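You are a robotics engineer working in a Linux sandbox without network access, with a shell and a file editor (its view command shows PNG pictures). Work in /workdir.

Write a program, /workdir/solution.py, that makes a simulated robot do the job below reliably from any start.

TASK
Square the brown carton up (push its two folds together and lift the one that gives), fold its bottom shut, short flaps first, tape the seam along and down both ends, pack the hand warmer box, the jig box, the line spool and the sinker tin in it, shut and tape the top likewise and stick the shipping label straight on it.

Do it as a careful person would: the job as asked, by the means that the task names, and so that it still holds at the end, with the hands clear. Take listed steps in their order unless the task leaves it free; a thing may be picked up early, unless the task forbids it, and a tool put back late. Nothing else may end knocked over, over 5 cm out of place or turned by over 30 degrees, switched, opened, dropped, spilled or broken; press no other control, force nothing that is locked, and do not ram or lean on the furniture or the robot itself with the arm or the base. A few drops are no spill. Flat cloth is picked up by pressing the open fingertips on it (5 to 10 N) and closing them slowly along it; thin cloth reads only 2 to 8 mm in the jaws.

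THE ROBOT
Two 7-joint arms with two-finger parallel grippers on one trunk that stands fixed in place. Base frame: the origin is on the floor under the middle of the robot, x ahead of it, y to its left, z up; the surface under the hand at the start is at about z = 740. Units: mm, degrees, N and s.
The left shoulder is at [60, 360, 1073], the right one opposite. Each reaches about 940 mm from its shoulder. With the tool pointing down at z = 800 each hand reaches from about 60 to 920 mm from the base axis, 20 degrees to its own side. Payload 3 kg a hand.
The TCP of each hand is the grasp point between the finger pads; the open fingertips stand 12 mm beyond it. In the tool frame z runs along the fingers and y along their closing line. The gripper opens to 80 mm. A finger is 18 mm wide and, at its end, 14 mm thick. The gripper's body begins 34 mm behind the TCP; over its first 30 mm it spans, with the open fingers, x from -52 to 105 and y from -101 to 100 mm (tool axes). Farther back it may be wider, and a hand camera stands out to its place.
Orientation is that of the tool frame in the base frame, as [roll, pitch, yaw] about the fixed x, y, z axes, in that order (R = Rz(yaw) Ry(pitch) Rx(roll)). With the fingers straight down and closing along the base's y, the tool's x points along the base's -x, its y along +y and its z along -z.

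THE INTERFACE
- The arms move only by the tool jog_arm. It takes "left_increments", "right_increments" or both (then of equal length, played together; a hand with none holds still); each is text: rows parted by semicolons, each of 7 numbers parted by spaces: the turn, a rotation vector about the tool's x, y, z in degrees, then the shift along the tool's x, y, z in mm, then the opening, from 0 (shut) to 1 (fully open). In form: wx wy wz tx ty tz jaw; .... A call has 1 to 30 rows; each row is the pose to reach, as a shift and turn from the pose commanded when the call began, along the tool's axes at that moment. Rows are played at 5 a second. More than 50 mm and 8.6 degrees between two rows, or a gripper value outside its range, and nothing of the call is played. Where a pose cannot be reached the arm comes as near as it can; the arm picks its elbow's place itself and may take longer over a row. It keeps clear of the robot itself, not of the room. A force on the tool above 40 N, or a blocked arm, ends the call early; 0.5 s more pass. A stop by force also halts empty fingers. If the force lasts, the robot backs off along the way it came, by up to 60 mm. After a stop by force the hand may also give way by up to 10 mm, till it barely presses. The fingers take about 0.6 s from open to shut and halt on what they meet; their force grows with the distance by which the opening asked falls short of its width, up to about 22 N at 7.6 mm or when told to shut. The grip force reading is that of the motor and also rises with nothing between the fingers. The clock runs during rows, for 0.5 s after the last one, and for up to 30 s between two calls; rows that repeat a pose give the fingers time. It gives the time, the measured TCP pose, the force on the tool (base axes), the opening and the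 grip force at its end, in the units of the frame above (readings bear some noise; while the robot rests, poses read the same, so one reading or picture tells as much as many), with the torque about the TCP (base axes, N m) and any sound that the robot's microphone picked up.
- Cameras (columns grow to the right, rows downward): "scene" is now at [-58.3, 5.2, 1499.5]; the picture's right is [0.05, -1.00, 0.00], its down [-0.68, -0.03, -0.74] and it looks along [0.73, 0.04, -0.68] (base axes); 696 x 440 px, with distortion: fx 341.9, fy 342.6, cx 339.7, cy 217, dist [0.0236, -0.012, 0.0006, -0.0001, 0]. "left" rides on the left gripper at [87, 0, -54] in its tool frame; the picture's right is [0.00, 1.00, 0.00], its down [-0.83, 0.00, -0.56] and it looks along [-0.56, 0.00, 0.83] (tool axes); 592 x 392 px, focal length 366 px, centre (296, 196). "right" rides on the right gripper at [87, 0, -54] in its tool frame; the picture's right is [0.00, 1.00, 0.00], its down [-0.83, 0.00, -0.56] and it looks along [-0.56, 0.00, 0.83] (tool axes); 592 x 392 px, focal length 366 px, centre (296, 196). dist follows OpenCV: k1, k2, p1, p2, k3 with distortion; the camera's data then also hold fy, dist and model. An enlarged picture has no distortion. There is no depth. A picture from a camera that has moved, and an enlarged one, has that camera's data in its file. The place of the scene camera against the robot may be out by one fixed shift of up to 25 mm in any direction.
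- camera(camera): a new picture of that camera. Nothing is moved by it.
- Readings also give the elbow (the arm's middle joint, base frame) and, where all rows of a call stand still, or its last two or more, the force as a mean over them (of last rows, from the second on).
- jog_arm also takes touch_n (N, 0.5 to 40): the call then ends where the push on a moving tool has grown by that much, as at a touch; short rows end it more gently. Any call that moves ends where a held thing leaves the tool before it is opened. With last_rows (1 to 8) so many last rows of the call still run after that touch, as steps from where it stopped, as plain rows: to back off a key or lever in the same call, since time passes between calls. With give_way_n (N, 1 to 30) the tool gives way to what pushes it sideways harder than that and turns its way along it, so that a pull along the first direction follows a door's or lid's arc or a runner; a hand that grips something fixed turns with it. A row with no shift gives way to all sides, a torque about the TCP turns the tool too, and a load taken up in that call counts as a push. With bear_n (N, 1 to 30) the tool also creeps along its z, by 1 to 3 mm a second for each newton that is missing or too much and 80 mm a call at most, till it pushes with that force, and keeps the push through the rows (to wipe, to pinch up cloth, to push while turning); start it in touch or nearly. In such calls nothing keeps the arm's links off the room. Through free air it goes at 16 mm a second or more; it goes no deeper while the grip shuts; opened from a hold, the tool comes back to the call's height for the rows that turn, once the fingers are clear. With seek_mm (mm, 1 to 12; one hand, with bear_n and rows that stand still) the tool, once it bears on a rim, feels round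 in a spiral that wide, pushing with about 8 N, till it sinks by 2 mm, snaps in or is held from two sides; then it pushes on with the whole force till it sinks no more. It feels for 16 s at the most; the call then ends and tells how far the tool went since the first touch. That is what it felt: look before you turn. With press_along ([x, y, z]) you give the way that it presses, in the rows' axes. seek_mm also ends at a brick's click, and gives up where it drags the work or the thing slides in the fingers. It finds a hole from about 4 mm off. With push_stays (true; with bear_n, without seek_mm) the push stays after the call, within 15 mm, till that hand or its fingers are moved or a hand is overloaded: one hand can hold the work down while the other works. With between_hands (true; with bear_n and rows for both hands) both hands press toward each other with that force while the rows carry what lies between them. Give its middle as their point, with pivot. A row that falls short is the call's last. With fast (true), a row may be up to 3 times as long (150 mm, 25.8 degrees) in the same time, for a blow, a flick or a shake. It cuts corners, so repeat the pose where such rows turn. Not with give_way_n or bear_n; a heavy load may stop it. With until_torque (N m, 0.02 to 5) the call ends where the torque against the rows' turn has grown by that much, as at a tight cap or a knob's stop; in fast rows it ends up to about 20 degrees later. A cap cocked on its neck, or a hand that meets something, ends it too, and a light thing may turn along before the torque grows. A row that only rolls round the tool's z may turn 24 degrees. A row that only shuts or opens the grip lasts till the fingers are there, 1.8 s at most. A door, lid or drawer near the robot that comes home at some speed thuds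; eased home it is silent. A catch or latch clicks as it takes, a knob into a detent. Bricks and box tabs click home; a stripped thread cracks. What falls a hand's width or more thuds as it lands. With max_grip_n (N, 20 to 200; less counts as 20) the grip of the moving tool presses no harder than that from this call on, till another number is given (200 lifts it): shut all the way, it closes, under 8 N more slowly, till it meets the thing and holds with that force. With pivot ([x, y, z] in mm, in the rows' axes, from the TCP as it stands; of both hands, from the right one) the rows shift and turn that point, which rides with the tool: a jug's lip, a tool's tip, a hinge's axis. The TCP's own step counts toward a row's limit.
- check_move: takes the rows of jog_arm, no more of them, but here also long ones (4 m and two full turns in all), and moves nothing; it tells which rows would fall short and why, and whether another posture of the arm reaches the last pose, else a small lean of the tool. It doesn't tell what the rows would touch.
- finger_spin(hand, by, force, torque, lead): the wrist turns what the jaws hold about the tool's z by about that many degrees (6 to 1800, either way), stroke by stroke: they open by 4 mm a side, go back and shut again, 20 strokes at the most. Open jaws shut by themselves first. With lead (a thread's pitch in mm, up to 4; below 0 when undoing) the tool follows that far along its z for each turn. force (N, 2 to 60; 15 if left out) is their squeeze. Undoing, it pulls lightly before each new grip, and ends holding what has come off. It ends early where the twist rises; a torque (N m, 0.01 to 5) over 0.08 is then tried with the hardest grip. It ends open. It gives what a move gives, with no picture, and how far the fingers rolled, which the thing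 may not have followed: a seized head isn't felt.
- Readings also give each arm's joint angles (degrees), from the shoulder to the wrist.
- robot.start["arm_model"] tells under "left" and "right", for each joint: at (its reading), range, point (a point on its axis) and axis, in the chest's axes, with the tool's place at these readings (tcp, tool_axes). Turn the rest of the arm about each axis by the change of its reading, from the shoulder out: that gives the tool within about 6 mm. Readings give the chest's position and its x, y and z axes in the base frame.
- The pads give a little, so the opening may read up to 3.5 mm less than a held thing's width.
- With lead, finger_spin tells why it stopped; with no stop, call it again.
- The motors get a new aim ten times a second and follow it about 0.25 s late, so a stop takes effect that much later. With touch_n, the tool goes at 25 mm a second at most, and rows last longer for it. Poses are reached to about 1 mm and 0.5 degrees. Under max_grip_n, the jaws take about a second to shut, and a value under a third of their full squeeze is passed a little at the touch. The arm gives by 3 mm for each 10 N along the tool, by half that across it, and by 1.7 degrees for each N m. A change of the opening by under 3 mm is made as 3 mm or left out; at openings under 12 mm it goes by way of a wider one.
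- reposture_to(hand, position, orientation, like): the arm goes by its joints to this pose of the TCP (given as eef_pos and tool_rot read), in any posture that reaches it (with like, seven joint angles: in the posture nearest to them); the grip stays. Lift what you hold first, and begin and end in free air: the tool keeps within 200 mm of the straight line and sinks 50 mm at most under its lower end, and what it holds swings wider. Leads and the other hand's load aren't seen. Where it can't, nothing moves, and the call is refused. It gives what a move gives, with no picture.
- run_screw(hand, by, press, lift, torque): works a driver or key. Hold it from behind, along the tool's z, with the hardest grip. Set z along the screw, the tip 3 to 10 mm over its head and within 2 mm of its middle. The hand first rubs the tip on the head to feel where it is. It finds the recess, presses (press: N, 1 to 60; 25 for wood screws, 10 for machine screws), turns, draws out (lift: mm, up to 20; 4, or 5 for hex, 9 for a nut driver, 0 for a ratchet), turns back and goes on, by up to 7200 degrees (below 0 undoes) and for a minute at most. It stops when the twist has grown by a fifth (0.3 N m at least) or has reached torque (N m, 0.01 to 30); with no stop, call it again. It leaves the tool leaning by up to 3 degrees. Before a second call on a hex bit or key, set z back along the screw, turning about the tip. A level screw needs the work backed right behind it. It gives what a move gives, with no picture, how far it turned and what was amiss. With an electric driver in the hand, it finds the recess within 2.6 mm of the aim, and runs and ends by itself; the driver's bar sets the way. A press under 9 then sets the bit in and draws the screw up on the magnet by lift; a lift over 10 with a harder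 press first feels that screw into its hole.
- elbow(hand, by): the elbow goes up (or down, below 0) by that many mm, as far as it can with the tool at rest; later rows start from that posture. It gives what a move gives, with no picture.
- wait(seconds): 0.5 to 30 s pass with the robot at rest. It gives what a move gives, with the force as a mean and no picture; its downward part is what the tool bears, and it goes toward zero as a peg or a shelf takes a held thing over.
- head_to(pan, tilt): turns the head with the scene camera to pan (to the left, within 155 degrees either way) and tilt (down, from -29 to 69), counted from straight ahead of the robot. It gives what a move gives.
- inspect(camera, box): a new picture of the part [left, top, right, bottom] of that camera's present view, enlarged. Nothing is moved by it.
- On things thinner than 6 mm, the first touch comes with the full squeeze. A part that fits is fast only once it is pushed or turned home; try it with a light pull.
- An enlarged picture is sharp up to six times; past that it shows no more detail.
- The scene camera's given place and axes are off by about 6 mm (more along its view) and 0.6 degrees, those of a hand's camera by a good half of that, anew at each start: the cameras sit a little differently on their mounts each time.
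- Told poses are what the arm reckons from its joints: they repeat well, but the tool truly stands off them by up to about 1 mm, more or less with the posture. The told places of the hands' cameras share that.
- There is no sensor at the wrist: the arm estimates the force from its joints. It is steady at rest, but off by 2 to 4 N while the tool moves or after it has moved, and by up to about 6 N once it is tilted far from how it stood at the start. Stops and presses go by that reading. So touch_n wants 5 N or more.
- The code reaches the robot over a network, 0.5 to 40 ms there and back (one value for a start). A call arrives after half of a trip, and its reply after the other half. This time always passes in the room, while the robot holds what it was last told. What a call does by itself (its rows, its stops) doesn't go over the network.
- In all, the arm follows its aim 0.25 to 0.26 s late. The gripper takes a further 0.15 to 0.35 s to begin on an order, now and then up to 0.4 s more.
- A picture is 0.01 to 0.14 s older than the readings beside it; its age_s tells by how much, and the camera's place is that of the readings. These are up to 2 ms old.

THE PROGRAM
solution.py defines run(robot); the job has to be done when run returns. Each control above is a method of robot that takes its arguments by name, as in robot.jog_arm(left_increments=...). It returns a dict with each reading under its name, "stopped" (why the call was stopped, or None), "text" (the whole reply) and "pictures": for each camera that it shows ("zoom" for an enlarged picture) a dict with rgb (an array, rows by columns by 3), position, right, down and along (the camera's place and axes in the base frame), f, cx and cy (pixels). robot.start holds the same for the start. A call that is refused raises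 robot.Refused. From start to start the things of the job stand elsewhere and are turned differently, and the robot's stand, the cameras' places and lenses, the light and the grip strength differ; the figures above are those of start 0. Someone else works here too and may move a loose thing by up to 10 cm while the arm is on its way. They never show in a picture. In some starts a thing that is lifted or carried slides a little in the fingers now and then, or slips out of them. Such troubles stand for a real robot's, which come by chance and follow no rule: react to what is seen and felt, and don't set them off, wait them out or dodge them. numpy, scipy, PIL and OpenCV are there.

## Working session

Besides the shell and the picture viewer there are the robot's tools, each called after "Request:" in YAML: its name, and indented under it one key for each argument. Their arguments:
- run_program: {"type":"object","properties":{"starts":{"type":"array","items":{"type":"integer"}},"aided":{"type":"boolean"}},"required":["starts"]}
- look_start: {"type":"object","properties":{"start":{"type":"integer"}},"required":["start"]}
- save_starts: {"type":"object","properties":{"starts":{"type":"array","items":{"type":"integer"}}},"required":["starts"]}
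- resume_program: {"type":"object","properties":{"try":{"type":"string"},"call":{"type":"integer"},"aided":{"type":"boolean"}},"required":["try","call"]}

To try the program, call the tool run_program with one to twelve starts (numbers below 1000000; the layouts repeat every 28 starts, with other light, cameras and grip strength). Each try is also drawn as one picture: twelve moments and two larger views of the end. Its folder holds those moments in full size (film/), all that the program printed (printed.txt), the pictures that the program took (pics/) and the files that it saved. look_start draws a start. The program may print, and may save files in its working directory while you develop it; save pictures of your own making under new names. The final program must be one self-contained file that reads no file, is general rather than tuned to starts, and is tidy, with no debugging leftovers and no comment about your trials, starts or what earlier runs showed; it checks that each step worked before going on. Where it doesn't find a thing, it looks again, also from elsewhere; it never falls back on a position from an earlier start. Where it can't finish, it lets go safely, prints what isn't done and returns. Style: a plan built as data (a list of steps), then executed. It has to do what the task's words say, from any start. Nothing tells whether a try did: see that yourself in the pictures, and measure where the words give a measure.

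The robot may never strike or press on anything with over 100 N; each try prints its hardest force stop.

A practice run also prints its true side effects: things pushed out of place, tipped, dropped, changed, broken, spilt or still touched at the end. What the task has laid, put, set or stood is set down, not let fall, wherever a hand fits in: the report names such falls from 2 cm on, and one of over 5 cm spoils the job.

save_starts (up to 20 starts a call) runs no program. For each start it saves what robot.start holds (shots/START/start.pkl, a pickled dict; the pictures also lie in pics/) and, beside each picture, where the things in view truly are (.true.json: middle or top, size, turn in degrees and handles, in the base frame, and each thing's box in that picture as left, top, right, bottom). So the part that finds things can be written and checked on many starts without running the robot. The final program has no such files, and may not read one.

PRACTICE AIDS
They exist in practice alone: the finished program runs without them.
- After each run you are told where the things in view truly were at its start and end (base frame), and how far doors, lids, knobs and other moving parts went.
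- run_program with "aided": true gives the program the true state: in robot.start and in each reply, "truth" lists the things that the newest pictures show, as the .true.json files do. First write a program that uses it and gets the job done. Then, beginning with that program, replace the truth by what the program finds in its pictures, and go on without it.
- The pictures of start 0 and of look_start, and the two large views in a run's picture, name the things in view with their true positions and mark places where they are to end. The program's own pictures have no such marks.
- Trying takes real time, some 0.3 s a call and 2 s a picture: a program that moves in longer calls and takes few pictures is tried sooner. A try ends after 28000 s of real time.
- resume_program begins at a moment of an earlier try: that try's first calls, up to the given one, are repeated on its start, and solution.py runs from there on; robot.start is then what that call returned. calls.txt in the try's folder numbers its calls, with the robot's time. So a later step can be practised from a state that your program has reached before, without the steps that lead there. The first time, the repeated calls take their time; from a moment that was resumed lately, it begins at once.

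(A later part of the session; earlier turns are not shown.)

```bash
cd /workdir && cat src/d_job.py; cat src/z_aid.py src/z_run.py src/f_run.py
```

```text
# ---------------------------------------------------------------- knowing where things are

class Form(NamedTuple):
    """How the carton is: its middle's height, its corners' angle and its upper flaps' angles."""
    z: float
    corner: float = 90.0
    long: float = 0.0
    short: float = 0.0


FLAT = Form(LYING, 2.0)
TABLE_MIDDLE = vec(720, -180, TABLE)


class Bench:
    """The things on the table, kept up to date by looking."""

    def __init__(self, robot):
        self.mover = Mover(robot)
        self.eyes = Eyes(self.mover)
        self.table = None
        self.spots, self.tipped = {}, {}
        self.carton, self.form, self.flaps = None, FLAT, np.zeros(4)
        self.expected, self.heading_for, self.extent = FLAT, None, None

    def on_table(self, point):
        """How far a point is from the table's edges."""
        return cv2.pointPolygonTest(self.table, (float(point[0]), float(point[1])), True)

    @staticmethod
    def boxes(name, spot):
        if name in ITEMS:
            return item_boxes(ITEMS[name], spot)
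        return {GUN: gun_boxes, FEEDER: feeder_boxes, LABEL: label_boxes}[name](spot)

    def note(self, name, spot):
        self.spots[name], boxes = spot, self.boxes(name, spot)
        if name in self.tipped:
            turn = yawed(spot.yaw) @ self.tipped[name].rest @ yawed(-spot.yaw)
            middle = spot.level(KINDS[name].z).p
            boxes = [Box(spot.p + turn @ (box.centre - middle), turn @ box.R, box.half) for box in boxes]
        self.mover.obstacles[name] = boxes

    def forget(self, name):
        for known in (self.spots, self.tipped, self.mover.obstacles):
            known.pop(name, None)

    def in_sight(self, name, point, view):
        """Whether a point is on the table, and not behind one of the things that have many colours."""
        ray = np.linspace(point, view.p, 200)
        return self.on_table(point) > 0 and all(
            box.distance(ray).all() for key in {LEAFLET, GUN, CARTON} - {name}
            for box in self.mover.obstacles.get(key, ()))

    def patches(self, name, views):
        """Places that have a thing's colour, the largest of each view first."""
        kind = self.tipped.get(name, KINDS[name])
        return [point for view in views for point in view.blobs(kind.looks.own, kind.z + kind.patch[2], 150)[:20]
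                if self.in_sight(name, point, view)]

    def candidates(self, name, views):
        """Places where a thing shows: where it was, or else near a patch of its colour."""
        kind = self.tipped.get(name, KINDS[name])
        if name in self.spots:
            yield fit_kind(views, kind, [self.spots[name]], 0.15)
        if name == LABEL:
            feeder = self.spots[FEEDER]
            yield fit_kind(views, kind, [Spot(feeder.p - heading(feeder.yaw + turn) * 31, feeder.yaw + turn)
                                         for turn in kind.turns], 0.2)
            return
        for point in self.patches(name, views)[:5]:
            spot = fit_kind(views, kind, [Spot(point - yawed(yaw) @ kind.patch, yaw) for yaw in kind.turns], 0.2)
            if spot and any(self.in_sight(name, spot.p, view) for view in views):
                yield spot

    def locate(self, name, views):
        """Notes where a thing is; False if the views don't show it."""
        for spot in filter(None, self.candidates(name, views)):
            if name != LABEL or math.dist(spot.p[:2], self.spots[FEEDER].p[:2]) < 50:
                before, period = self.spots.get(name, spot).yaw, self.tipped.get(name, KINDS[name]).turns.stop
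                self.note(name, spot._replace(yaw=before + wrap(spot.yaw - before, period)))
                return True
        return False

    def look_from(self, hand, target, yaw, distance, slants=(15, 30, 45)):
        """Takes a hand's camera to where it sees a point, as near to the asked way as the arm allows."""
        poses = [look_pose(target, yaw + turn, distance, slant)
                 for turn in (0, 25, -25, 50, -50, 80, -80) for slant in slants]
        margins = []
        for pose in poses:
            room = gap_to(placed(self.mover.tool_balls(hand), pose.p, pose.R), self.mover.boxes())
            margins.append(min(self.mover.choose(**{hand: [pose]})[0], room - 25))
            if margins[-1] > 10:
                break
        self.mover.begin(**{hand: [poses[int(np.argmax(margins))]]})
        return self.eyes.whole(hand)

    def outlooks(self):
        """Views of the table from the head, from the hands at its sides, and from the hands above it."""
        self.mover.park(*HANDS)
        yield [self.eyes.zoom("scene", TABLE_MIDDLE, 480)]
        yield [*map(self.eyes.whole, HANDS)]
        for y in (200, 0, -250, -550):
            hand = HANDS[y < -100]
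            for x in (760, 560):
                yield [self.look_from(hand, vec(x, y, TABLE), 0, 450)]

    def find(self, name):
        """Searches the table for a thing's colour, and looks closely at what has it."""
        for views in self.outlooks():
            for point in self.patches(name, views)[:2]:
                if self.examine(name, point):
                    return
        raise Trouble("the %s is nowhere to be seen" % name)

    def examine(self, name, point):
        """Tells from two sides whether a thing is near a point, and how it rests there."""
        views = [self.look_from(HANDS[int(point[1] < -100)], point, yaw, 360, (25, 40)) for yaw in (50, -50)]
        if name == LABEL:
            return self.locate(name, views)
        points = [point] + [near for near in self.patches(name, views) if math.dist(near, point) < 120][:4]
        kinds = rests(name)
        fits = [fit_rigid(views, kind, [Spot(point - yawed(yaw) @ kind.patch, yaw)
                                        for point in points for yaw in kind.turns]) for kind in kinds]
        best = int(np.argmax([found.score * (1.05 if k == 0 else 1) for k, found in enumerate(fits)]))
        if DEV: print('rests',*['%.0f/%.2f/%.2f'%f[1:] for f in fits],end=' ')
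        if fits[best].wrong > 0.07 or fits[best].seen < 0.2:
            return False
        self.forget(name)
        if best:
            self.tipped[name] = kinds[best]
        self.note(name, Spot(vec(*fits[best].values[:2], kinds[best].z), wrap(fits[best].values[2])))
        return True

    def glance(self):
        """Notes the things that have been moved since they were last seen."""
        views = [self.eyes.zoom("scene", TABLE_MIDDLE, 480)]
        for name, spot in list(self.spots.items()):
            if self.locate(name, views) and np.linalg.norm(self.spots[name].p - spot.p) < 8:
                self.note(name, spot)

    def fit_carton(self, views, form, spots, firm=0.0):
        flaps = self.flaps if form == self.form else [form.long, form.short] * 2
        loose = form.z != LYING and form.long < 80
        stiffness = (firm, firm, firm, 5 if form.z == LYING else 200) + (15 if loose else 2000,) * 4
        return fit(views, CARD, lambda values: carton_model(form.z, values),
                   [(*spot.p[:2], spot.yaw, form.corner, *flaps) for spot in spots],
                   (5, 5, 2, 2, 5, 5, 5, 5), 1.5, stiffness)

    def note_carton(self, form, values):
        x, y, yaw, corner, *flaps = values
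        self.carton = Spot(vec(x, y, form.z), wrap(yaw - 100, 180) + 100)
        self.form, self.flaps = form._replace(corner=corner), vec(*flaps)
        self.expected = self.form
        self.block_carton(form.z, values)

    def block_carton(self, z, values):
        """Keeps the arms off the carton; between spread flaps they may come down to its rim."""
        solids = carton_model(z, values)
        self.extent = box_round(np.concatenate(solids), yawed(values[2]))
        flaps = [box_round(flap, frame(flap[2] - flap[0], x=flap[1] - flap[0])) for flap in solids[1::3]]
        walls = box_round(np.concatenate(solids[::3]), yawed(values[2]))
        self.mover.obstacles[CARTON] = [walls, *flaps] if max(values[4:]) < -20 else [self.extent]

    def expect(self, form, spot=None):
        """Tells what the next move is to make of the carton."""
        self.expected, self.heading_for = form, (spot or self.carton).level(form.z)

    def arrive(self):
        """Takes it that the move did so, till the next look."""
        spot, form = self.heading_for, self.expected
        self.block_carton(form.z, (*spot.p[:2], spot.yaw, form.corner, *[form.long, form.short] * 2))

    def see_carton(self):
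        """Measures the carton, with the hands out of the way, as it was or as it was to become."""
        self.mover.park(*HANDS)
        spots = [self.heading_for, self.carton]
        views = self.eyes.look((spots[0].p + spots[1].p) / 2 + Z * 30, 260)
        if not self.settle_carton(views, spots):
            views = [self.eyes.zoom("scene", TABLE_MIDDLE, 480), *map(self.eyes.whole, HANDS)]
            spots = [Spot(point + heading(yaw) * 75 * cosd(self.form.corner), yaw)
                     for point in views[0].blobs(CARD.own, TABLE + 50, 15000) if self.on_table(point) > 0
                     for yaw in range(10, 190, 15)]
            if not (spots and self.settle_carton(views, spots)):
                raise Trouble("the carton isn't as it should be")
        return views

    def settle_carton(self, views, spots):
        """Notes the carton if it shows near one of the spots."""
        found, form = max(((self.fit_carton(views, form, spots), form) for form in {self.form, self.expected}),
                          key=lambda pair: pair[0].score)
        if DEV: self.mover.robot.say('fit %.0f %.2f %.3f'%found[1:])
        if found.wrong > 0.05 or found.seen < 0.5:
            return False
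        self.note_carton(form, found.values)
        self.heading_for = self.carton
        return True

    def carton_unmoved(self):
        views = self.eyes.look(self.carton.p + Z * 30, 260)
        x, y, yaw, *_ = self.fit_carton(views, self.form, [self.carton], 30).values
        return math.dist((x, y), self.carton.p[:2]) < 9 and abs(yaw - self.carton.yaw) < 4

    def find_flat_carton(self, views):
        guesses = [Spot(point + heading(yaw) * 75, yaw) for point in views[0].blobs(CARD.own, TABLE, 20000)
                   if self.on_table(point) > 50 for yaw in (70, 90, 110)]
        found = guesses and self.fit_carton(views, FLAT, guesses)
        if found and found.wrong < 0.05 and found.seen > 0.6:
            self.note_carton(FLAT, found.values)
            self.heading_for = self.carton
        return self.carton is not None

    def survey(self):
        """Finds everything, and learns how the cameras truly sit from seeing it from several sides."""
        mover, eyes = self.mover, self.eyes
        mover.obstacles["unseen"] = [standing_box(TABLE_MIDDLE, 0, 700, 1400, 90),
                                     standing_box(TABLE_MIDDLE + X * 360, 0, 300, 1400, 380)]
        mover.park(*HANDS)
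        eyes.turn_head(-6, 44)
        views = [eyes.zoom("scene", TABLE_MIDDLE, 480)]
        self.table, mover.obstacles[LEAFLET] = table_outline(views[0]), leaflet_box(views[0])
        if not (self.find_flat_carton(views) or any(map(self.find_flat_carton, self.outlooks()))):
            raise Trouble("the carton is nowhere to be seen")
        for name in KINDS:
            if not self.locate(name, views):
                self.find(name)
        del mover.obstacles["unseen"]
        items = np.mean([self.spots[name].p for name in ITEMS], 0)
        flat, gun = self.carton.at(-75).copy(), self.spots[GUN].p
        flat[2] = TABLE
        views += [eyes.zoom("scene", point, 220) for point in (items, flat, gun)]
        for hand, target, yaws in (("left", 0.7 * items + 0.3 * flat, (60, -80)),
                                   ("right", 0.8 * flat + 0.2 * items, (80, -60)), ("right", gun, (0,))):
            views += [self.look_from(hand, target, yaw, 400) for yaw in yaws]
            if hand == "left":
                mover.park(hand)
        eyes.errors.update(camera_errors([(view, *seen) for view in views for seen in self.sightings(view)]))
        for view in views:
            view.correct(eyes.errors[view.camera])
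        self.table, mover.obstacles[LEAFLET] = table_outline(views[0]), leaflet_box(views[0])
        self.note_carton(FLAT, self.fit_carton(views, FLAT, [self.carton]).values)
        for name, spot in list(self.spots.items()):
            if not self.locate(name, [view for view in views if view.shows(spot.p, 30)]):
                self.find(name)

    def sightings(self, view):
        """Names and seeming places of the things that a view shows well."""
        for name, spot in self.spots.items():
            corners = np.vstack([box.corners() for box in self.boxes(name, spot)])
            if name != FEEDER and all(view.shows(corner) for corner in corners):
                seen = fit_kind([view], KINDS[name], [spot])
                if seen:
                    yield name, seen.p
        if np.mean([view.shows(corner) for corner in flat_box(self.carton).corners()]) > 0.7:
            found = self.fit_carton([view], FLAT, [self.carton])
            if found.wrong < 0.05:
                yield CARTON, vec(*found.values[:2], TABLE + 5)


# ---- development only
class Log:
    STD=('time','left_','right_','left joints','right joints','chest','head pan','stops so far')
    def __init__(s,robot):
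        s._r=robot; s.start=robot.start; s.Refused=robot.Refused; s.f=open('log.txt','w'); s.n=0; s.truth={}; s.hist=[]; s.mv={}; s.head=None; s.see(robot.start)
    def see(s,r):
        if 'truth' in r:
            t=r['truth']; t=t['things'] if isinstance(t,dict) else t
            for x in t:
                o=s.mv.setdefault(x['name'],x)
                if 'carton' not in x['name'] and 'centre' in x and x['name'] not in s.held() and (math.dist(o['centre'],x['centre'])>3 or abs(wrap(o['yaw']-x['yaw']))>3): s.mv[x['name']]=x; s.say('MOVED',x['name'],*x['centre'],x['yaw'])
            s.truth.update({x['name']:x for x in t}); s.now={x['name']:x for x in t}; s.hist.append((s.n,s.now))
    def held(s): return [{GUN:'blue tape gun'}.get(n,n) for n in s.job.held.values()] if 'job' in s.__dict__ else []
    def recent(s):
        return {k:v for n,T in s.hist if n>s.n-3 for k,v in T.items()}
    def say(s,*a): s.f.write('# '+' '.join(str(x) for x in a)+'\n'); s.f.flush()
    def __getattr__(s,k):
        fn=getattr(s._r,k)
        def call(**kw):
            try: r=fn(**kw)
            except s.Refused as e:
                s.say('REFUSED',k,str(e)[:200]); raise
            s.n+=1; s.see(r)
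            if k=='camera' and kw['camera']=='scene': s.head=r['pictures']['scene']
            f=lambda v,k=1:','.join('%.0f'%(x*k) for x in v)
            st=' '.join('%s %s F%s g%.0f'%(h[0].upper(),f(r[h+'_eef_pos']),f(r[h+'_contact_force']),r[h+'_finger_gap']) for h in ('left','right')) if 'left_eef_pos' in r else ''
            ex=''
            if k=='reposture_to': ex='%s q%s d%.0f'%(kw['hand'][0],f(kw['like']),np.abs(vec(*r[kw['hand']+'_joint angles'])-kw['like']).max())
            elif k=='jog_arm': ex=' '.join('%s%d q%s'%(h[0],kw[h+'_increments'].count(';')+1,f(r[h+'_joint angles'])) for h in HANDS if h+'_increments' in kw)
            else: ex=str(kw)
            s.f.write('%d t%.0f %s %s | %s | %s\n'%(s.n,r.get('time',0),k[:3],ex,st,' / '.join(l for l in r['text'].split('\n') if not l.startswith(s.STD))[:260])); s.f.flush()
            return r
        return call
def st(m,tag=''):
    r=m.last; f=lambda v,k=1:','.join('%.0f'%(x*k) for x in v)
    print(tag,'#%d'%m.robot.n,*['%s %s F%s g%.1f'%(h[0].upper(),f(r[h+'_eef_pos']),f(r[h+'_contact_force']),r[h+'_finger_gap']) for h in HANDS],*[h[7:] for h in m.heard]); m.heard.clear()
def angles(T):
    out=[]
    for k,v in T.items():
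        if 'now' in v and abs(v['now'])>1.5 and 'wall' not in k: out.append('%s=%.0f'%(''.join(w[0] for w in k.split()[2:]),v['now']))
    if 'brown carton inside' in T: out.append('in=%d,%d,%d/%d'%(*T['brown carton inside'].get('top'),T['brown carton inside'].get('yaw')))
    return ' '.join(sorted(out))
def dproj(pic,P):
    d=np.asarray(P,float)-vec(*pic['position']); z=d@vec(*pic['along'])
    return pic['cx']+pic['f']*(d@vec(*pic['right']))/z,pic['cy']+pic['f']*(d@vec(*pic['down']))/z
def peek(m,P,half=200):
    if not hasattr(m,'pic0'): m.pic0=m.robot.camera(camera='scene')['pictures']['scene']
    pic=m.pic0; u,v=dproj(pic,P); w=half*pic['f']/np.linalg.norm(P-vec(*pic['position'])); h=w*.64
    m.robot.inspect(camera='scene',box=[int(u-w),int(v-h),int(u+w),int(v+h)]); return m.robot.now

import pickle,traceback,time,os
TN={GUN:'blue tape gun'}
class Dev(Job):
    def note(s,name,spot):
        Job.note(s,name,spot); t=s.mover.robot.now.get(TN.get(name,name)) if "now" in s.mover.robot.__dict__ else None
        if t: s.mover.robot.say('SEEN',name,(spot.p-t['centre']).round(1),round(wrap(spot.yaw-t['yaw']-90*(name in(LABEL,FEEDER)),KINDS[name].turns.stop),1))
    def note_carton(s,form,values):
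        Job.note_carton(s,form,values); T=s.mover.robot.recent(); e=''
        t=T.get('brown carton')
        if t:
            o=vec(*t['centre']); a=Spot(o,t['yaw']%180)
            if form.z!=LYING: o=o+a.across*76.75*np.sign((s.carton.p-o)@a.across)
            e='err %s %.1f'%((s.carton.p-o)[:2].round(1),wrap(s.carton.yaw-a.yaw,180))
        msg='  C %s %s'%(' '.join('%.0f'%v for v in values),e)+' '+angles(T)
        s.mover.robot.say(msg)
    def see_carton(s):
        s.lv=Job.see_carton(s); return s.lv
    def bare_places(s):
        b=Job.bare_places(s); v=s.lv[0]; o=[]
        for a in (-60,60):
            xs=np.arange(-60,61.); sat=np.array([v.saturation([s.carton.at(a+d,x,53) for d in (-4,0,4)]) for x in xs]); m=sat>np.percentile(sat,20)+.14
            o.append('%.0f/%d'%(xs[m].mean(),m.sum()) if m.any() else '-')
        print('off',*o,end=' '); return b
KEEP=('table','spots','carton','form','flaps','expected','heading_for','site','gun_home','reserved','held','grasp','extent','gun_at_home','gun_seen','label_hold','label_laid','packed','tipped')
def dump(v):
    if isinstance(v,tuple) and hasattr(v,'_fields'): return ('NT',type(v).__name__,[dump(x) for x in v])
    if isinstance(v,dict): return {k:dump(x) for k,x in v.items()}
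    if isinstance(v,list): return [dump(x) for x in v]
    return v
def undump(v):
    if isinstance(v,tuple) and len(v)==3 and isinstance(v[0],str) and v[0]=='NT': return globals()[v[1]](*[undump(x) for x in v[2]])
    if isinstance(v,dict): return {k:undump(x) for k,x in v.items()}
    if isinstance(v,list): return [undump(x) for x in v]
    return v
def run(robot):
    r=Log(robot); first=0
    if RESUME:
        S=undump(pickle.load(open(RESUME,'rb'))); first=S['k']; r.n=S['n']
        r.start=dict(robot.start,pictures=S['pics'])
    job=Dev(r); job.mover.job=job; r.job=job
    if RESUME:
        for a in ('carton','heading_for'):
            if S['job'][a] and S['job'][a].p[2]==794: S['job'][a]=S['job'][a].level(UPRIGHT)
        for a in ('form','expected'):
            if S['job'][a].z==794: S['job'][a]=S['job'][a]._replace(z=UPRIGHT)
        job.__dict__.update({a:b for a,b in S['job'].items() if b is not None}); job.mover.obstacles=S['obs']; job.mover.load=S['load']; job.mover.aim=S['aim']; job.eyes.errors=S['err']
        if job.carton: job.block_carton(job.form.z,(*job.carton.p[:2],job.carton.yaw,job.form.corner,*job.flaps))
        job.eyes.frames['scene']=View('scene',S['head'],None); job.eyes.frames['scene'].correct(S['err']['scene']); r.head=S['head']
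    for k,(title,action,*args) in enumerate(PLAN):
        if k<first: continue
        pickle.dump(dump(dict(k=k,n=r.n,job={a:getattr(job,a,None) for a in KEEP},obs=job.mover.obstacles,load=job.mover.load,aim=job.mover.aim,err=job.eyes.errors,pics=r.start['pictures'],head=r.head)),open('state%d.pkl'%k,'wb'))
        if k>LAST: break
        r.say('STEP',k,title); t0=time.time(); n0=r.n
        for attempt in range(TRIES):
            try:
                if attempt: job.recover()
                action(job,*args); break
            except (Trouble,robot.Refused) as e: print('  TROUBLE #%d'%r.n,title,e); r.say('TROUBLE',e)
            except Exception: print(traceback.format_exc()[-700:]); return
        else:
            if GIVEUP: job.give_up()
            return
        print('%d@%d'%(k,n0),*sorted(set(h[7:].replace('a ','') for h in job.mover.heard)),*([job.site.p[:2],round(job.site.yaw)] if k==1 else []),end='; '); job.mover.heard.clear()
_play=Mover.play
def _p(s,rows,touch):
    r=_play(s,rows,touch); j=getattr(s,'job',None)
    if j and j.held['right']==GUN and 'right' in rows and GUNLOG:
        c=j.carton; f=lambda h:(h.p+h.R@j.grasp.R.T@(ROLLER-j.grasp.p)-c.at(up=53))@np.column_stack([c.along,c.across,Z])
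        F=s.force('right')@np.column_stack([c.along,c.across,Z])
        if np.linalg.norm(f(s.aim['right']))<170: print('   ro',f(s.measured('right')).round().astype(int),'aim',f(s.aim['right']).round().astype(int),'F',F.round().astype(int),'g',s.gap('right'),*[l[7:] for l in s.last['text'].split('\n') if l.startswith('heard')])
    return r
Mover.play=_p
GUNLOG=False; GIVEUP=False
DEV=True


def run(robot):
    job = Job(robot)
    for number, (title, action, *arguments) in enumerate(PLAN):
        for attempt in range(ATTEMPTS):
            try:
                if attempt:
                    job.recover()
                action(job, *arguments)
                break
            except (Trouble, robot.Refused) as trouble:
                print("%s: %s" % (title, trouble))
        else:
            job.give_up()
            print("Not done: " + "; ".join(step[0] for step in PLAN[number:]))
            return
    job.mover.park(*HANDS)
    print("The carton is packed, taped and labelled.")
```

```bash
cd /workdir && sed -n 1,400p src/e_work.py
```

```text
# ---------------------------------------------------------------- the work

SHORT_SPREAD, LONG_SPREAD = 80.0, 88.0
ROLLS = (0, -9, 9, -17, 17)


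def work_scripts(site):
    """What the hands are to do at the place where the carton stands; spreading its flaps turns it a little."""
    inverted, upright = site.level(INVERTED), site.level(UPRIGHT)
    turned = upright._replace(yaw=site.yaw - 5)
    scripts = [packing_script(turned, item) for item in ITEMS.values()]
    scripts += [long_flaps_script(turned, -52), short_flaps_script(turned, -46),
                long_flaps_script(inverted), short_flaps_script(inverted),
                spread_script(upright, True, LONG_SPREAD), spread_script(upright, False, SHORT_SPREAD)]
    return scripts + [taping_script(carton, GUN_GRASP) for carton in (upright, inverted)]


def carried(start, end, box=lambda spot: standing_box(spot.p, spot.yaw, 207, 200, 0)):
    """Balls for the ground that the carton passes over."""
    return np.vstack([footprint(box(start.toward(end, share))) for share in (0, 0.33, 0.67, 1)])


class Job(Bench):
    """The steps of the job. Each checks what it did, and can be tried again after Trouble."""

    def __init__(self, robot):
        super().__init__(robot)
        self.site = self.gun_home = None
        self.gun_at_home, self.gun_seen = True, np.zeros(3)
        self.reserved = np.zeros((0, 4))
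        self.held, self.packed = dict.fromkeys(HANDS), set()
        self.grasp, self.label_hold, self.label_laid = GUN_GRASP, None, False

    # ---- choosing places

    def margin(self, *scripts, enough=-math.inf):
        """The least margin of reach in the scripts; it stops at the first that hasn't enough."""
        least = math.inf
        for script in scripts:
            least = min(least, self.mover.choose(**outline(script))[0])
            if least < enough:
                break
        return least

    def fixtures(self):
        return [box for name in (FEEDER, LABEL, LEAFLET) for box in self.mover.obstacles.get(name, ())]

    def first_fit(self, options, assess, enough, tries):
        """The first option that assess gives enough, else the best of those tried; None is no try."""
        obstacles = self.mover.obstacles
        self.mover.obstacles = {name: obstacles.get(name, []) for name in (FEEDER, LABEL, LEAFLET)}
        best = (-8, None)
        for option in options:
            worth = assess(option)
            if worth is not None:
                best, tries = max(best, (worth, option), key=lambda pair: pair[0]), tries - 1
                if worth >= enough or not tries:
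                    break
        self.mover.obstacles = obstacles
        return best

    def standing_place(self, lying):
        """Margin and place, at the site or to the right of it, where the lying carton can be stood."""
        def assess(spot):
            if gap_to(carried(lying, spot), self.fixtures()) > 4:
                return self.margin(stand_script(lying, spot))
        return self.first_fit([self.site._replace(p=self.site.p - Y * shift).level(INVERTED)
                               for shift in (0, 45, 90)], assess, 5, 3)

    def lying_places(self, near):
        shifts = sorted(itertools.product(range(-50, 71, 30), range(-120, 61, 35)),
                        key=lambda shift: math.dist(shift, (25, -40)))
        spots = [Spot(near.p + vec(*shift, 0), 95).level(LYING) for shift in shifts]
        return [spot for spot in spots if self.on_table(spot.p) > 70]

    def lying_place(self, carton, tries=12):
        """Margin and place for the carton to lie, half way through being turned over."""
        def assess(spot):
            script = tumble_script(carton.level(INVERTED), spot)
            if gap_to(np.vstack([sweep(script), carried(carton, spot)]), self.fixtures()) > 8:
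                margin = self.margin(script)
                return margin if margin < -8 else min(margin, self.standing_place(spot)[0])
        return self.first_fit(self.lying_places(carton), assess, 5, tries)

    def squaring_place(self):
        """Where the flat carton is to be squared up, and how far off their middles its folds are pushed."""
        def assess(option):
            flat, offset = option
            room = squaring_room(flat, offset, first)
            if flat is now:
                return self.margin(squaring_script(flat, offset, first)) if gap_to(room, self.fixtures()) > 3 else None
            if gap_to(room, self.fixtures()) > 14 and gap_to(carried(now, flat, flat_box), feeder) > 0:
                return min(self.margin(squaring_script(flat, offset, first), drag_script(now, flat)),
                           self.standing_place(flat.level(LYING))[0]) - 2

        now, first = self.carton.level(TABLE), self.form.corner * (self.form.corner > 8)
        feeder = self.mover.obstacles[FEEDER]
        places = [now._replace(p=now.at(*shift)) for shift in itertools.product(range(-200, 201, 20), range(-90, 61, 15))]
        places = sorted((flat for flat in places if not first and self.on_table(flat.p) > 90),
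                        key=lambda flat: math.dist(flat.p, now.p))
        options = [(now, 0), (now, -15)] + [(flat, 0) for flat in places]
        option = self.first_fit(options, assess, 4, 40)[1]
        if not option:
            raise Trouble("there is no room to square the carton up")
        return (*option, option[0] is not now)

    def choose_site(self):
        """Picks where the carton is to stand, and reserves the room that the work will take."""
        model = np.vstack([*map(sweep, work_scripts(Spot(np.zeros(3), 0))),
                           footprint(standing_box((0, 0), 0, 230, 180, 0))])
        model = model[model[:, 2] - model[:, 3] < TABLE + 130]

        def assess(site):
            if self.on_table(site.p) < 80 or gap_to(placed(model, site.p, yawed(site.yaw)), self.fixtures()) < 12:
                return None
            self.site = site
            margin = self.margin(*work_scripts(site), enough=0)
            return margin if margin < 0 else min(margin, self.lying_place(site, 5)[0] + 3)

        def awkwardness(site):
            x, y, _ = site.p
            return math.hypot((x - 590) / 60, (y + 60) / 80, max(0, 130 - self.on_table(site.p)) / 28)

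        sites = [Spot(vec(x, y, 0), np.interp(x, [590, 680], [118, 123]))
                 for x in range(530, 701, 10) for y in range(-160, 41, 20)]
        self.site = self.first_fit(sorted(sites, key=awkwardness), assess, 7, 40)[1]
        lying = self.site and self.lying_place(self.site)[1]
        if not lying:
            raise Trouble("there is no place to work on the carton")
        self.gun_home = self.spots[GUN]
        self.reserved = np.vstack([
            placed(model, self.site.p, yawed(self.site.yaw)), carried(self.carton, self.site),
            sweep(tumble_script(self.site.level(INVERTED), lying)), carried(self.site, lying),
            footprint(lying_box(lying)), footprint(carton_box(self.site.level(UPRIGHT), spread=75))])

    def free_spot(self, name, avoid):
        """A near place for a thing that is out of the way, and where it can be put and taken again."""
        now = self.spots.get(name) or Spot(self.mover.aim[self.hand_for(name)].p, 0).level(KINDS[name].z)
        others = [(box, 75 if key in ITEMS else 125) for key, boxes in self.mover.obstacles.items()
                  if key not in (name, CARTON) for box in boxes]
        shoulder = ARMS[self.hand_for(name)].shoulder
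        yaws = (10, -60, 70) if name == GUN else (0, 90)
        spots = [Spot(vec(x, y, now.p[2]), yaw) for x in range(400, 881, 20) for y in range(-860, 501, 20)
                 for yaw in yaws if 380 < math.dist((x, y), shoulder[:2]) < 770]
        for spot in sorted(spots, key=lambda spot: math.dist(spot.p, now.p)):
            boxes = self.boxes(name, spot)
            if (all(box.distance(spot.p) > room for box, room in others)
                    and all(self.on_table(corner) > 15 for box in boxes for corner in box.corners())
                    and self.is_clear(name, spot, avoid, 20) and self.suits(name, spot)):
                return spot
        raise Trouble("there is no free place for the %s" % name)

    # ---- taking and putting

    @staticmethod
    def hand_for(name):
        return "right" if name == GUN else "left"

    @staticmethod
    def grasps(name, spot, rolls=(0,), grasp=GUN_GRASP):
        if name == GUN:
            return [gun_grasp_pose(spot, grasp, roll) for roll in rolls]
        item = ITEMS[name]
        return [item_grasp(item, spot, turn, roll) for roll in rolls
                for turn in range(0, 360, 30 if item.round else 180)]

    @staticmethod
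    def hand_room(pose, boxes):
        """The gap between obstacles and a hand that comes straight down to a pose."""
        balls = placed(hand_balls(pose.jaw), pose.p, pose.R)
        return gap_to(np.vstack([balls + (0, 0, up, 0) for up in range(0, 131, 26)]), boxes)

    def best_grasp(self, name, poses):
        """Worth and index of the pose with room for the hand, within easy reach, and upright if it can be."""
        hand, boxes = self.hand_for(name), self.mover.boxes(ignore=(name,))
        carton = self.mover.obstacles[CARTON]
        worths = [min(self.hand_room(pose, boxes), self.hand_room(pose, carton) / 2, 8) * 3
                  - 50 * abs(pose.R[2, 1]) - angle_between(pose.R, DOWN) / 30 for pose in poses]
        return max((worths[k] + min(self.mover.choose(**{hand: [poses[k].raised(130), poses[k]]})[0], 15), k)
                   for k in np.argsort(worths)[::-1][:8])

    def leeway(self, name, *where):
        """The margin of room and of reach at the best of some grasps."""
        poses = self.grasps(name, *where)
        pose = poses[self.best_grasp(name, poses)[1]]
        return min(self.hand_room(pose, self.mover.boxes(ignore=(name,))) + 2,
                   self.mover.choose(**{self.hand_for(name): [pose.raised(130), pose]})[0] + 5)

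    def suits(self, name, spot):
        return all(self.leeway(name, spot, (0,), grasp) >= 0 for grasp in (GUN_GRASP, self.grasp))

    def is_clear(self, name, spot, avoid, gap):
        """Whether a thing there is out of the way, and can be taken while the carton stands open."""
        spots = [self.site] + [self.carton] * (self.form.z == UPRIGHT)
        spread = [carton_box(spot.level(UPRIGHT), 58, 72) for spot in spots]
        return (gap_to(avoid, self.boxes(name, spot)) > gap
                and max(self.hand_room(pose, spread) for pose in self.grasps(name, spot)) > gap + 10)

    @staticmethod
    def thickness(name):
        return GUN_WIDTH if name == GUN else ITEMS[name].width if name in ITEMS else 0

    def holds(self, hand):
        return self.mover.gap(hand) > self.thickness(self.held[hand]) - 6

    def check_hold(self, hand):
        if not self.holds(hand):
            raise Trouble("the %s isn't in the fingers" % self.held[hand])

    def topple(self, name):
        """Lays a thing that has landed on its edge flat again."""
        hand, spot, kind = self.hand_for(name), self.spots[name], self.tipped[name]
        way = -yawed(spot.yaw) @ kind.rest @ Z
        solid = set_at(kind.solids, spot.p, yawed(spot.yaw))[-1]
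        top = vec(*solid.mean(0)[:2], solid[:, 2].max())
        scripts = [topple_script(hand, top, way * sign, np.ptp(solid @ way)) for sign in (1, -1)[:1 + (name != GUN)]]
        self.mover.perform(max(scripts, key=lambda script: min(
            self.margin(script), gap_to(sweep(script), self.mover.boxes(ignore=(name,))))))
        if not self.examine(name, top + way * 40):
            self.forget(name)

    def draw_out(self, name):
        """Draws a thing that the fingers can't get round to where they can."""
        def way_room(end):
            return min(gap_to(footprint(box._replace(centre=box.centre + (end.p - spot.p) * share)), boxes)
                       for box in self.boxes(name, spot) for share in (0.3, 0.65, 1))

        def worth(end):
            return (max(self.leeway(name, end, ROLLS, grasp) for grasp in GUN_GRASPS[:1 + 3 * (name == GUN)])
                    - math.dist(end.p, spot.p) / 40)

        hand, spot, boxes = self.hand_for(name), self.spots[name], self.mover.boxes(ignore=(name,))
        top = spot.at(up=ITEMS[name].height / 2) if name in ITEMS else spot.p + yawed(spot.yaw) @ KINDS[GUN].patch
        ends = [spot._replace(p=spot.p + heading(way) * length) for way in range(0, 360, 30) for length in (60, 120)]
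        ends = [end for end in ends if self.on_table(end.p) > 70 and way_room(end) >= min(way_room(spot), 0)]
        shift = max(ends, key=worth, default=spot).p - spot.p
        scripts = [draw_script(hand, top, shift, yaw, lean) for lean in (10, 25, 40) for yaw in range(0, 360, 30)]
        scripts.sort(key=lambda script: -min(gap_to(sweep(script), boxes), 8))
        script = next((script for script in scripts if self.margin(script) > -4), None)
        if not ends or not script:
            raise Trouble("the %s lies where the hand can't get at it" % name)
        self.mover.perform(script)
        if not self.examine(name, top + shift):
            self.forget(name)

    def approach(self, name, rolls):
        """Brings the open hand close over a thing, looking on the way; its grasp, or None if it isn't there."""
        def grasps():
            return self.grasps(name, self.spots[name], rolls, self.grasp)

        def stays(within):
            spot = self.spots[name]
            if not self.locate(name, [self.eyes.whole(hand)]):
                self.forget(name)
                return False
            return math.dist(self.spots[name].p, spot.p) < within and abs(self.spots[name].yaw - spot.yaw) < within

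        mover, hand = self.mover, self.hand_for(name)
        choice = self.best_grasp(name, grasps())[1]
        grasp = grasps()[choice]
        mover.begin(**{hand: [grasp.raised(170 if name == GUN else 130), grasp]})
        if not stays(12):
            return None
        spot, grasp = self.spots[name], grasps()[choice]
        mover.move(**{hand: [grasp.raised(100), grasp.raised(40)]}, step=30)
        if not stays(8):
            mover.shift(hand, Z * 100)
            return None
        self.note(name, spot)
        return grasp

    def pick_up(self, name, rolls):
        """Lifts a thing; False if it wasn't where it had been."""
        mover, hand = self.mover, self.hand_for(name)
        grasp = self.approach(name, rolls)
        if not grasp:
            return False
        if mover.move(**{hand: [grasp]}, touch=9):
            raise Trouble("a finger came down on something beside the %s" % name)
        mover.grip(**{hand: 0.0})
        if abs(mover.gap(hand) - self.thickness(name)) > 6:
            mover.grip(**{hand: grasp.jaw})
            raise Trouble("the fingers missed the %s" % name)
        self.held[hand] = name
        if name == GUN:
            self.gun_home = self.spots[GUN] if self.gun_at_home else self.gun_home
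            self.gun_at_home, self.gun_seen = False, self.see_gun()
        self.forget(name)
        mover.load[hand] = gun_load(self.grasp) if name == GUN else item_load(ITEMS[name])
        mover.shift(hand, Z * 30, step=8)
        mover.shift(hand, Z * 100, step=25)
        self.check_hold(hand)
        return True

    def rearrange(self, name):
        """Gets a thing that can't be taken in the usual way to a better place; the gun by another grasp."""
        def leeway(grasp):
            return min(self.leeway(GUN, self.spots[GUN], ROLLS, grasp), 5)

        if name == GUN:
            self.grasp = max(GUN_GRASPS, key=leeway)
        if name != GUN or leeway(self.grasp) < 0:
            self.draw_out(name)
        elif self.pick_up(GUN, ROLLS):
            self.put_down(GUN)

    def take(self, name):
        rolls = (0,) if name == GUN else ROLLS
        for _ in range(8):
            if name in self.held.values():
                return
            self.grasp = GUN_GRASP
            if name not in self.spots:
                self.find(name)
            if name in self.tipped:
                self.topple(name)
            elif self.leeway(name, self.spots[name], rolls) < 0:
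                self.rearrange(name)
            else:
                self.pick_up(name, rolls)
        if name not in self.held.values():
            raise Trouble("the %s can't be taken" % name)

    def let_go(self, hand, jaw):
        self.mover.grip(**{hand: jaw})
        self.held[hand] = self.mover.load[hand] = None

    def put(self, name, spot):
        mover, hand = self.mover, self.hand_for(name)
        poses = self.grasps(name, spot, (0,), self.grasp)
        pose = poses[self.best_grasp(name, poses)[1]]
        shut = pose.opened(0.0)
        mover.begin(**{hand: [shut.raised(130), shut]})
        self.check_hold(hand)
        mover.move(**{hand: [shut.raised(30)]}, step=25)
        mover.move(**{hand: [shut.raised(-1)]}, touch=8)
        self.let_go(hand, pose.jaw)
        self.note(name, spot)
        mover.shift(hand, Z * 40, step=15)
        mover.shift(hand, Z * (130 if name == GUN else 90))
        if not self.locate(name, [self.eyes.whole(hand)]) or math.dist(self.spots[name].p, spot.p) > 25:
            raise Trouble("the %s isn't where it was put" % name)
        self.gun_at_home |= spot is self.gun_home

    def resting_place(self, name):
        """A place out of the way for a thing; the gun's own, unless that is needed or hard to reach."""
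        avoid = np.vstack([self.reserved, footprint(self.extent)])
        if name == GUN and gap_to(avoid, gun_boxes(self.gun_home)) > 5 and self.suits(GUN, self.gun_home):
            return self.gun_home
        return self.free_spot(name, avoid)

    def put_down(self, name):
        self.put(name, self.resting_place(name))

    def make_room(self, *balls):
        """Moves loose things out of the given room, and out of the room that is reserved."""
        avoid = np.vstack([self.reserved, *balls])
        for _ in range(8):
            names = [name for name in (*ITEMS, GUN) if name in self.spots
                     and not self.is_clear(name, self.spots[name], avoid, 5)]
            if not names:
                return
            name = max(names, key=lambda name: self.best_grasp(name, self.grasps(name, self.spots[name]))[0])
            self.take(name)
            self.put(name, self.free_spot(name, np.vstack([avoid, footprint(self.extent)])))
        raise Trouble("things keep getting in the way")

    # ---- the carton

    def ready(self, script_for, form=None, spot=None):
        """Brings the hands to the start of a script and sees that the carton is still there."""
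        for _ in range(3):
            script = script_for(self.carton)
            self.mover.begin(**outline(script))
            if self.carton_unmoved():
                self.expect(form or self.form, spot)
                return script[1:]
            self.see_carton()
        raise Trouble("the carton doesn't stay where it is")

    def rework(self, script_for, form=None, spot=None):
        """Plays a script on the carton, and looks at what came of it."""
        self.make_room(sweep(script_for(self.carton)))
        self.mover.perform(self.ready(script_for, form, spot), True)
        self.arrive()
        self.see_carton()

    def square_up(self):
        if self.form.corner > 80:
            return
        place, offset, elsewhere = self.squaring_place()
        if elsewhere:
            self.make_room(carried(self.carton, place, flat_box), squaring_room(place, offset, 0))
            self.rework(lambda flat: drag_script(flat, place), spot=place)
            place, offset, elsewhere = self.squaring_place()
        if elsewhere:
            raise Trouble("the flat carton isn't where it can be squared up")
        first = self.form.corner * (self.form.corner > 8)
```

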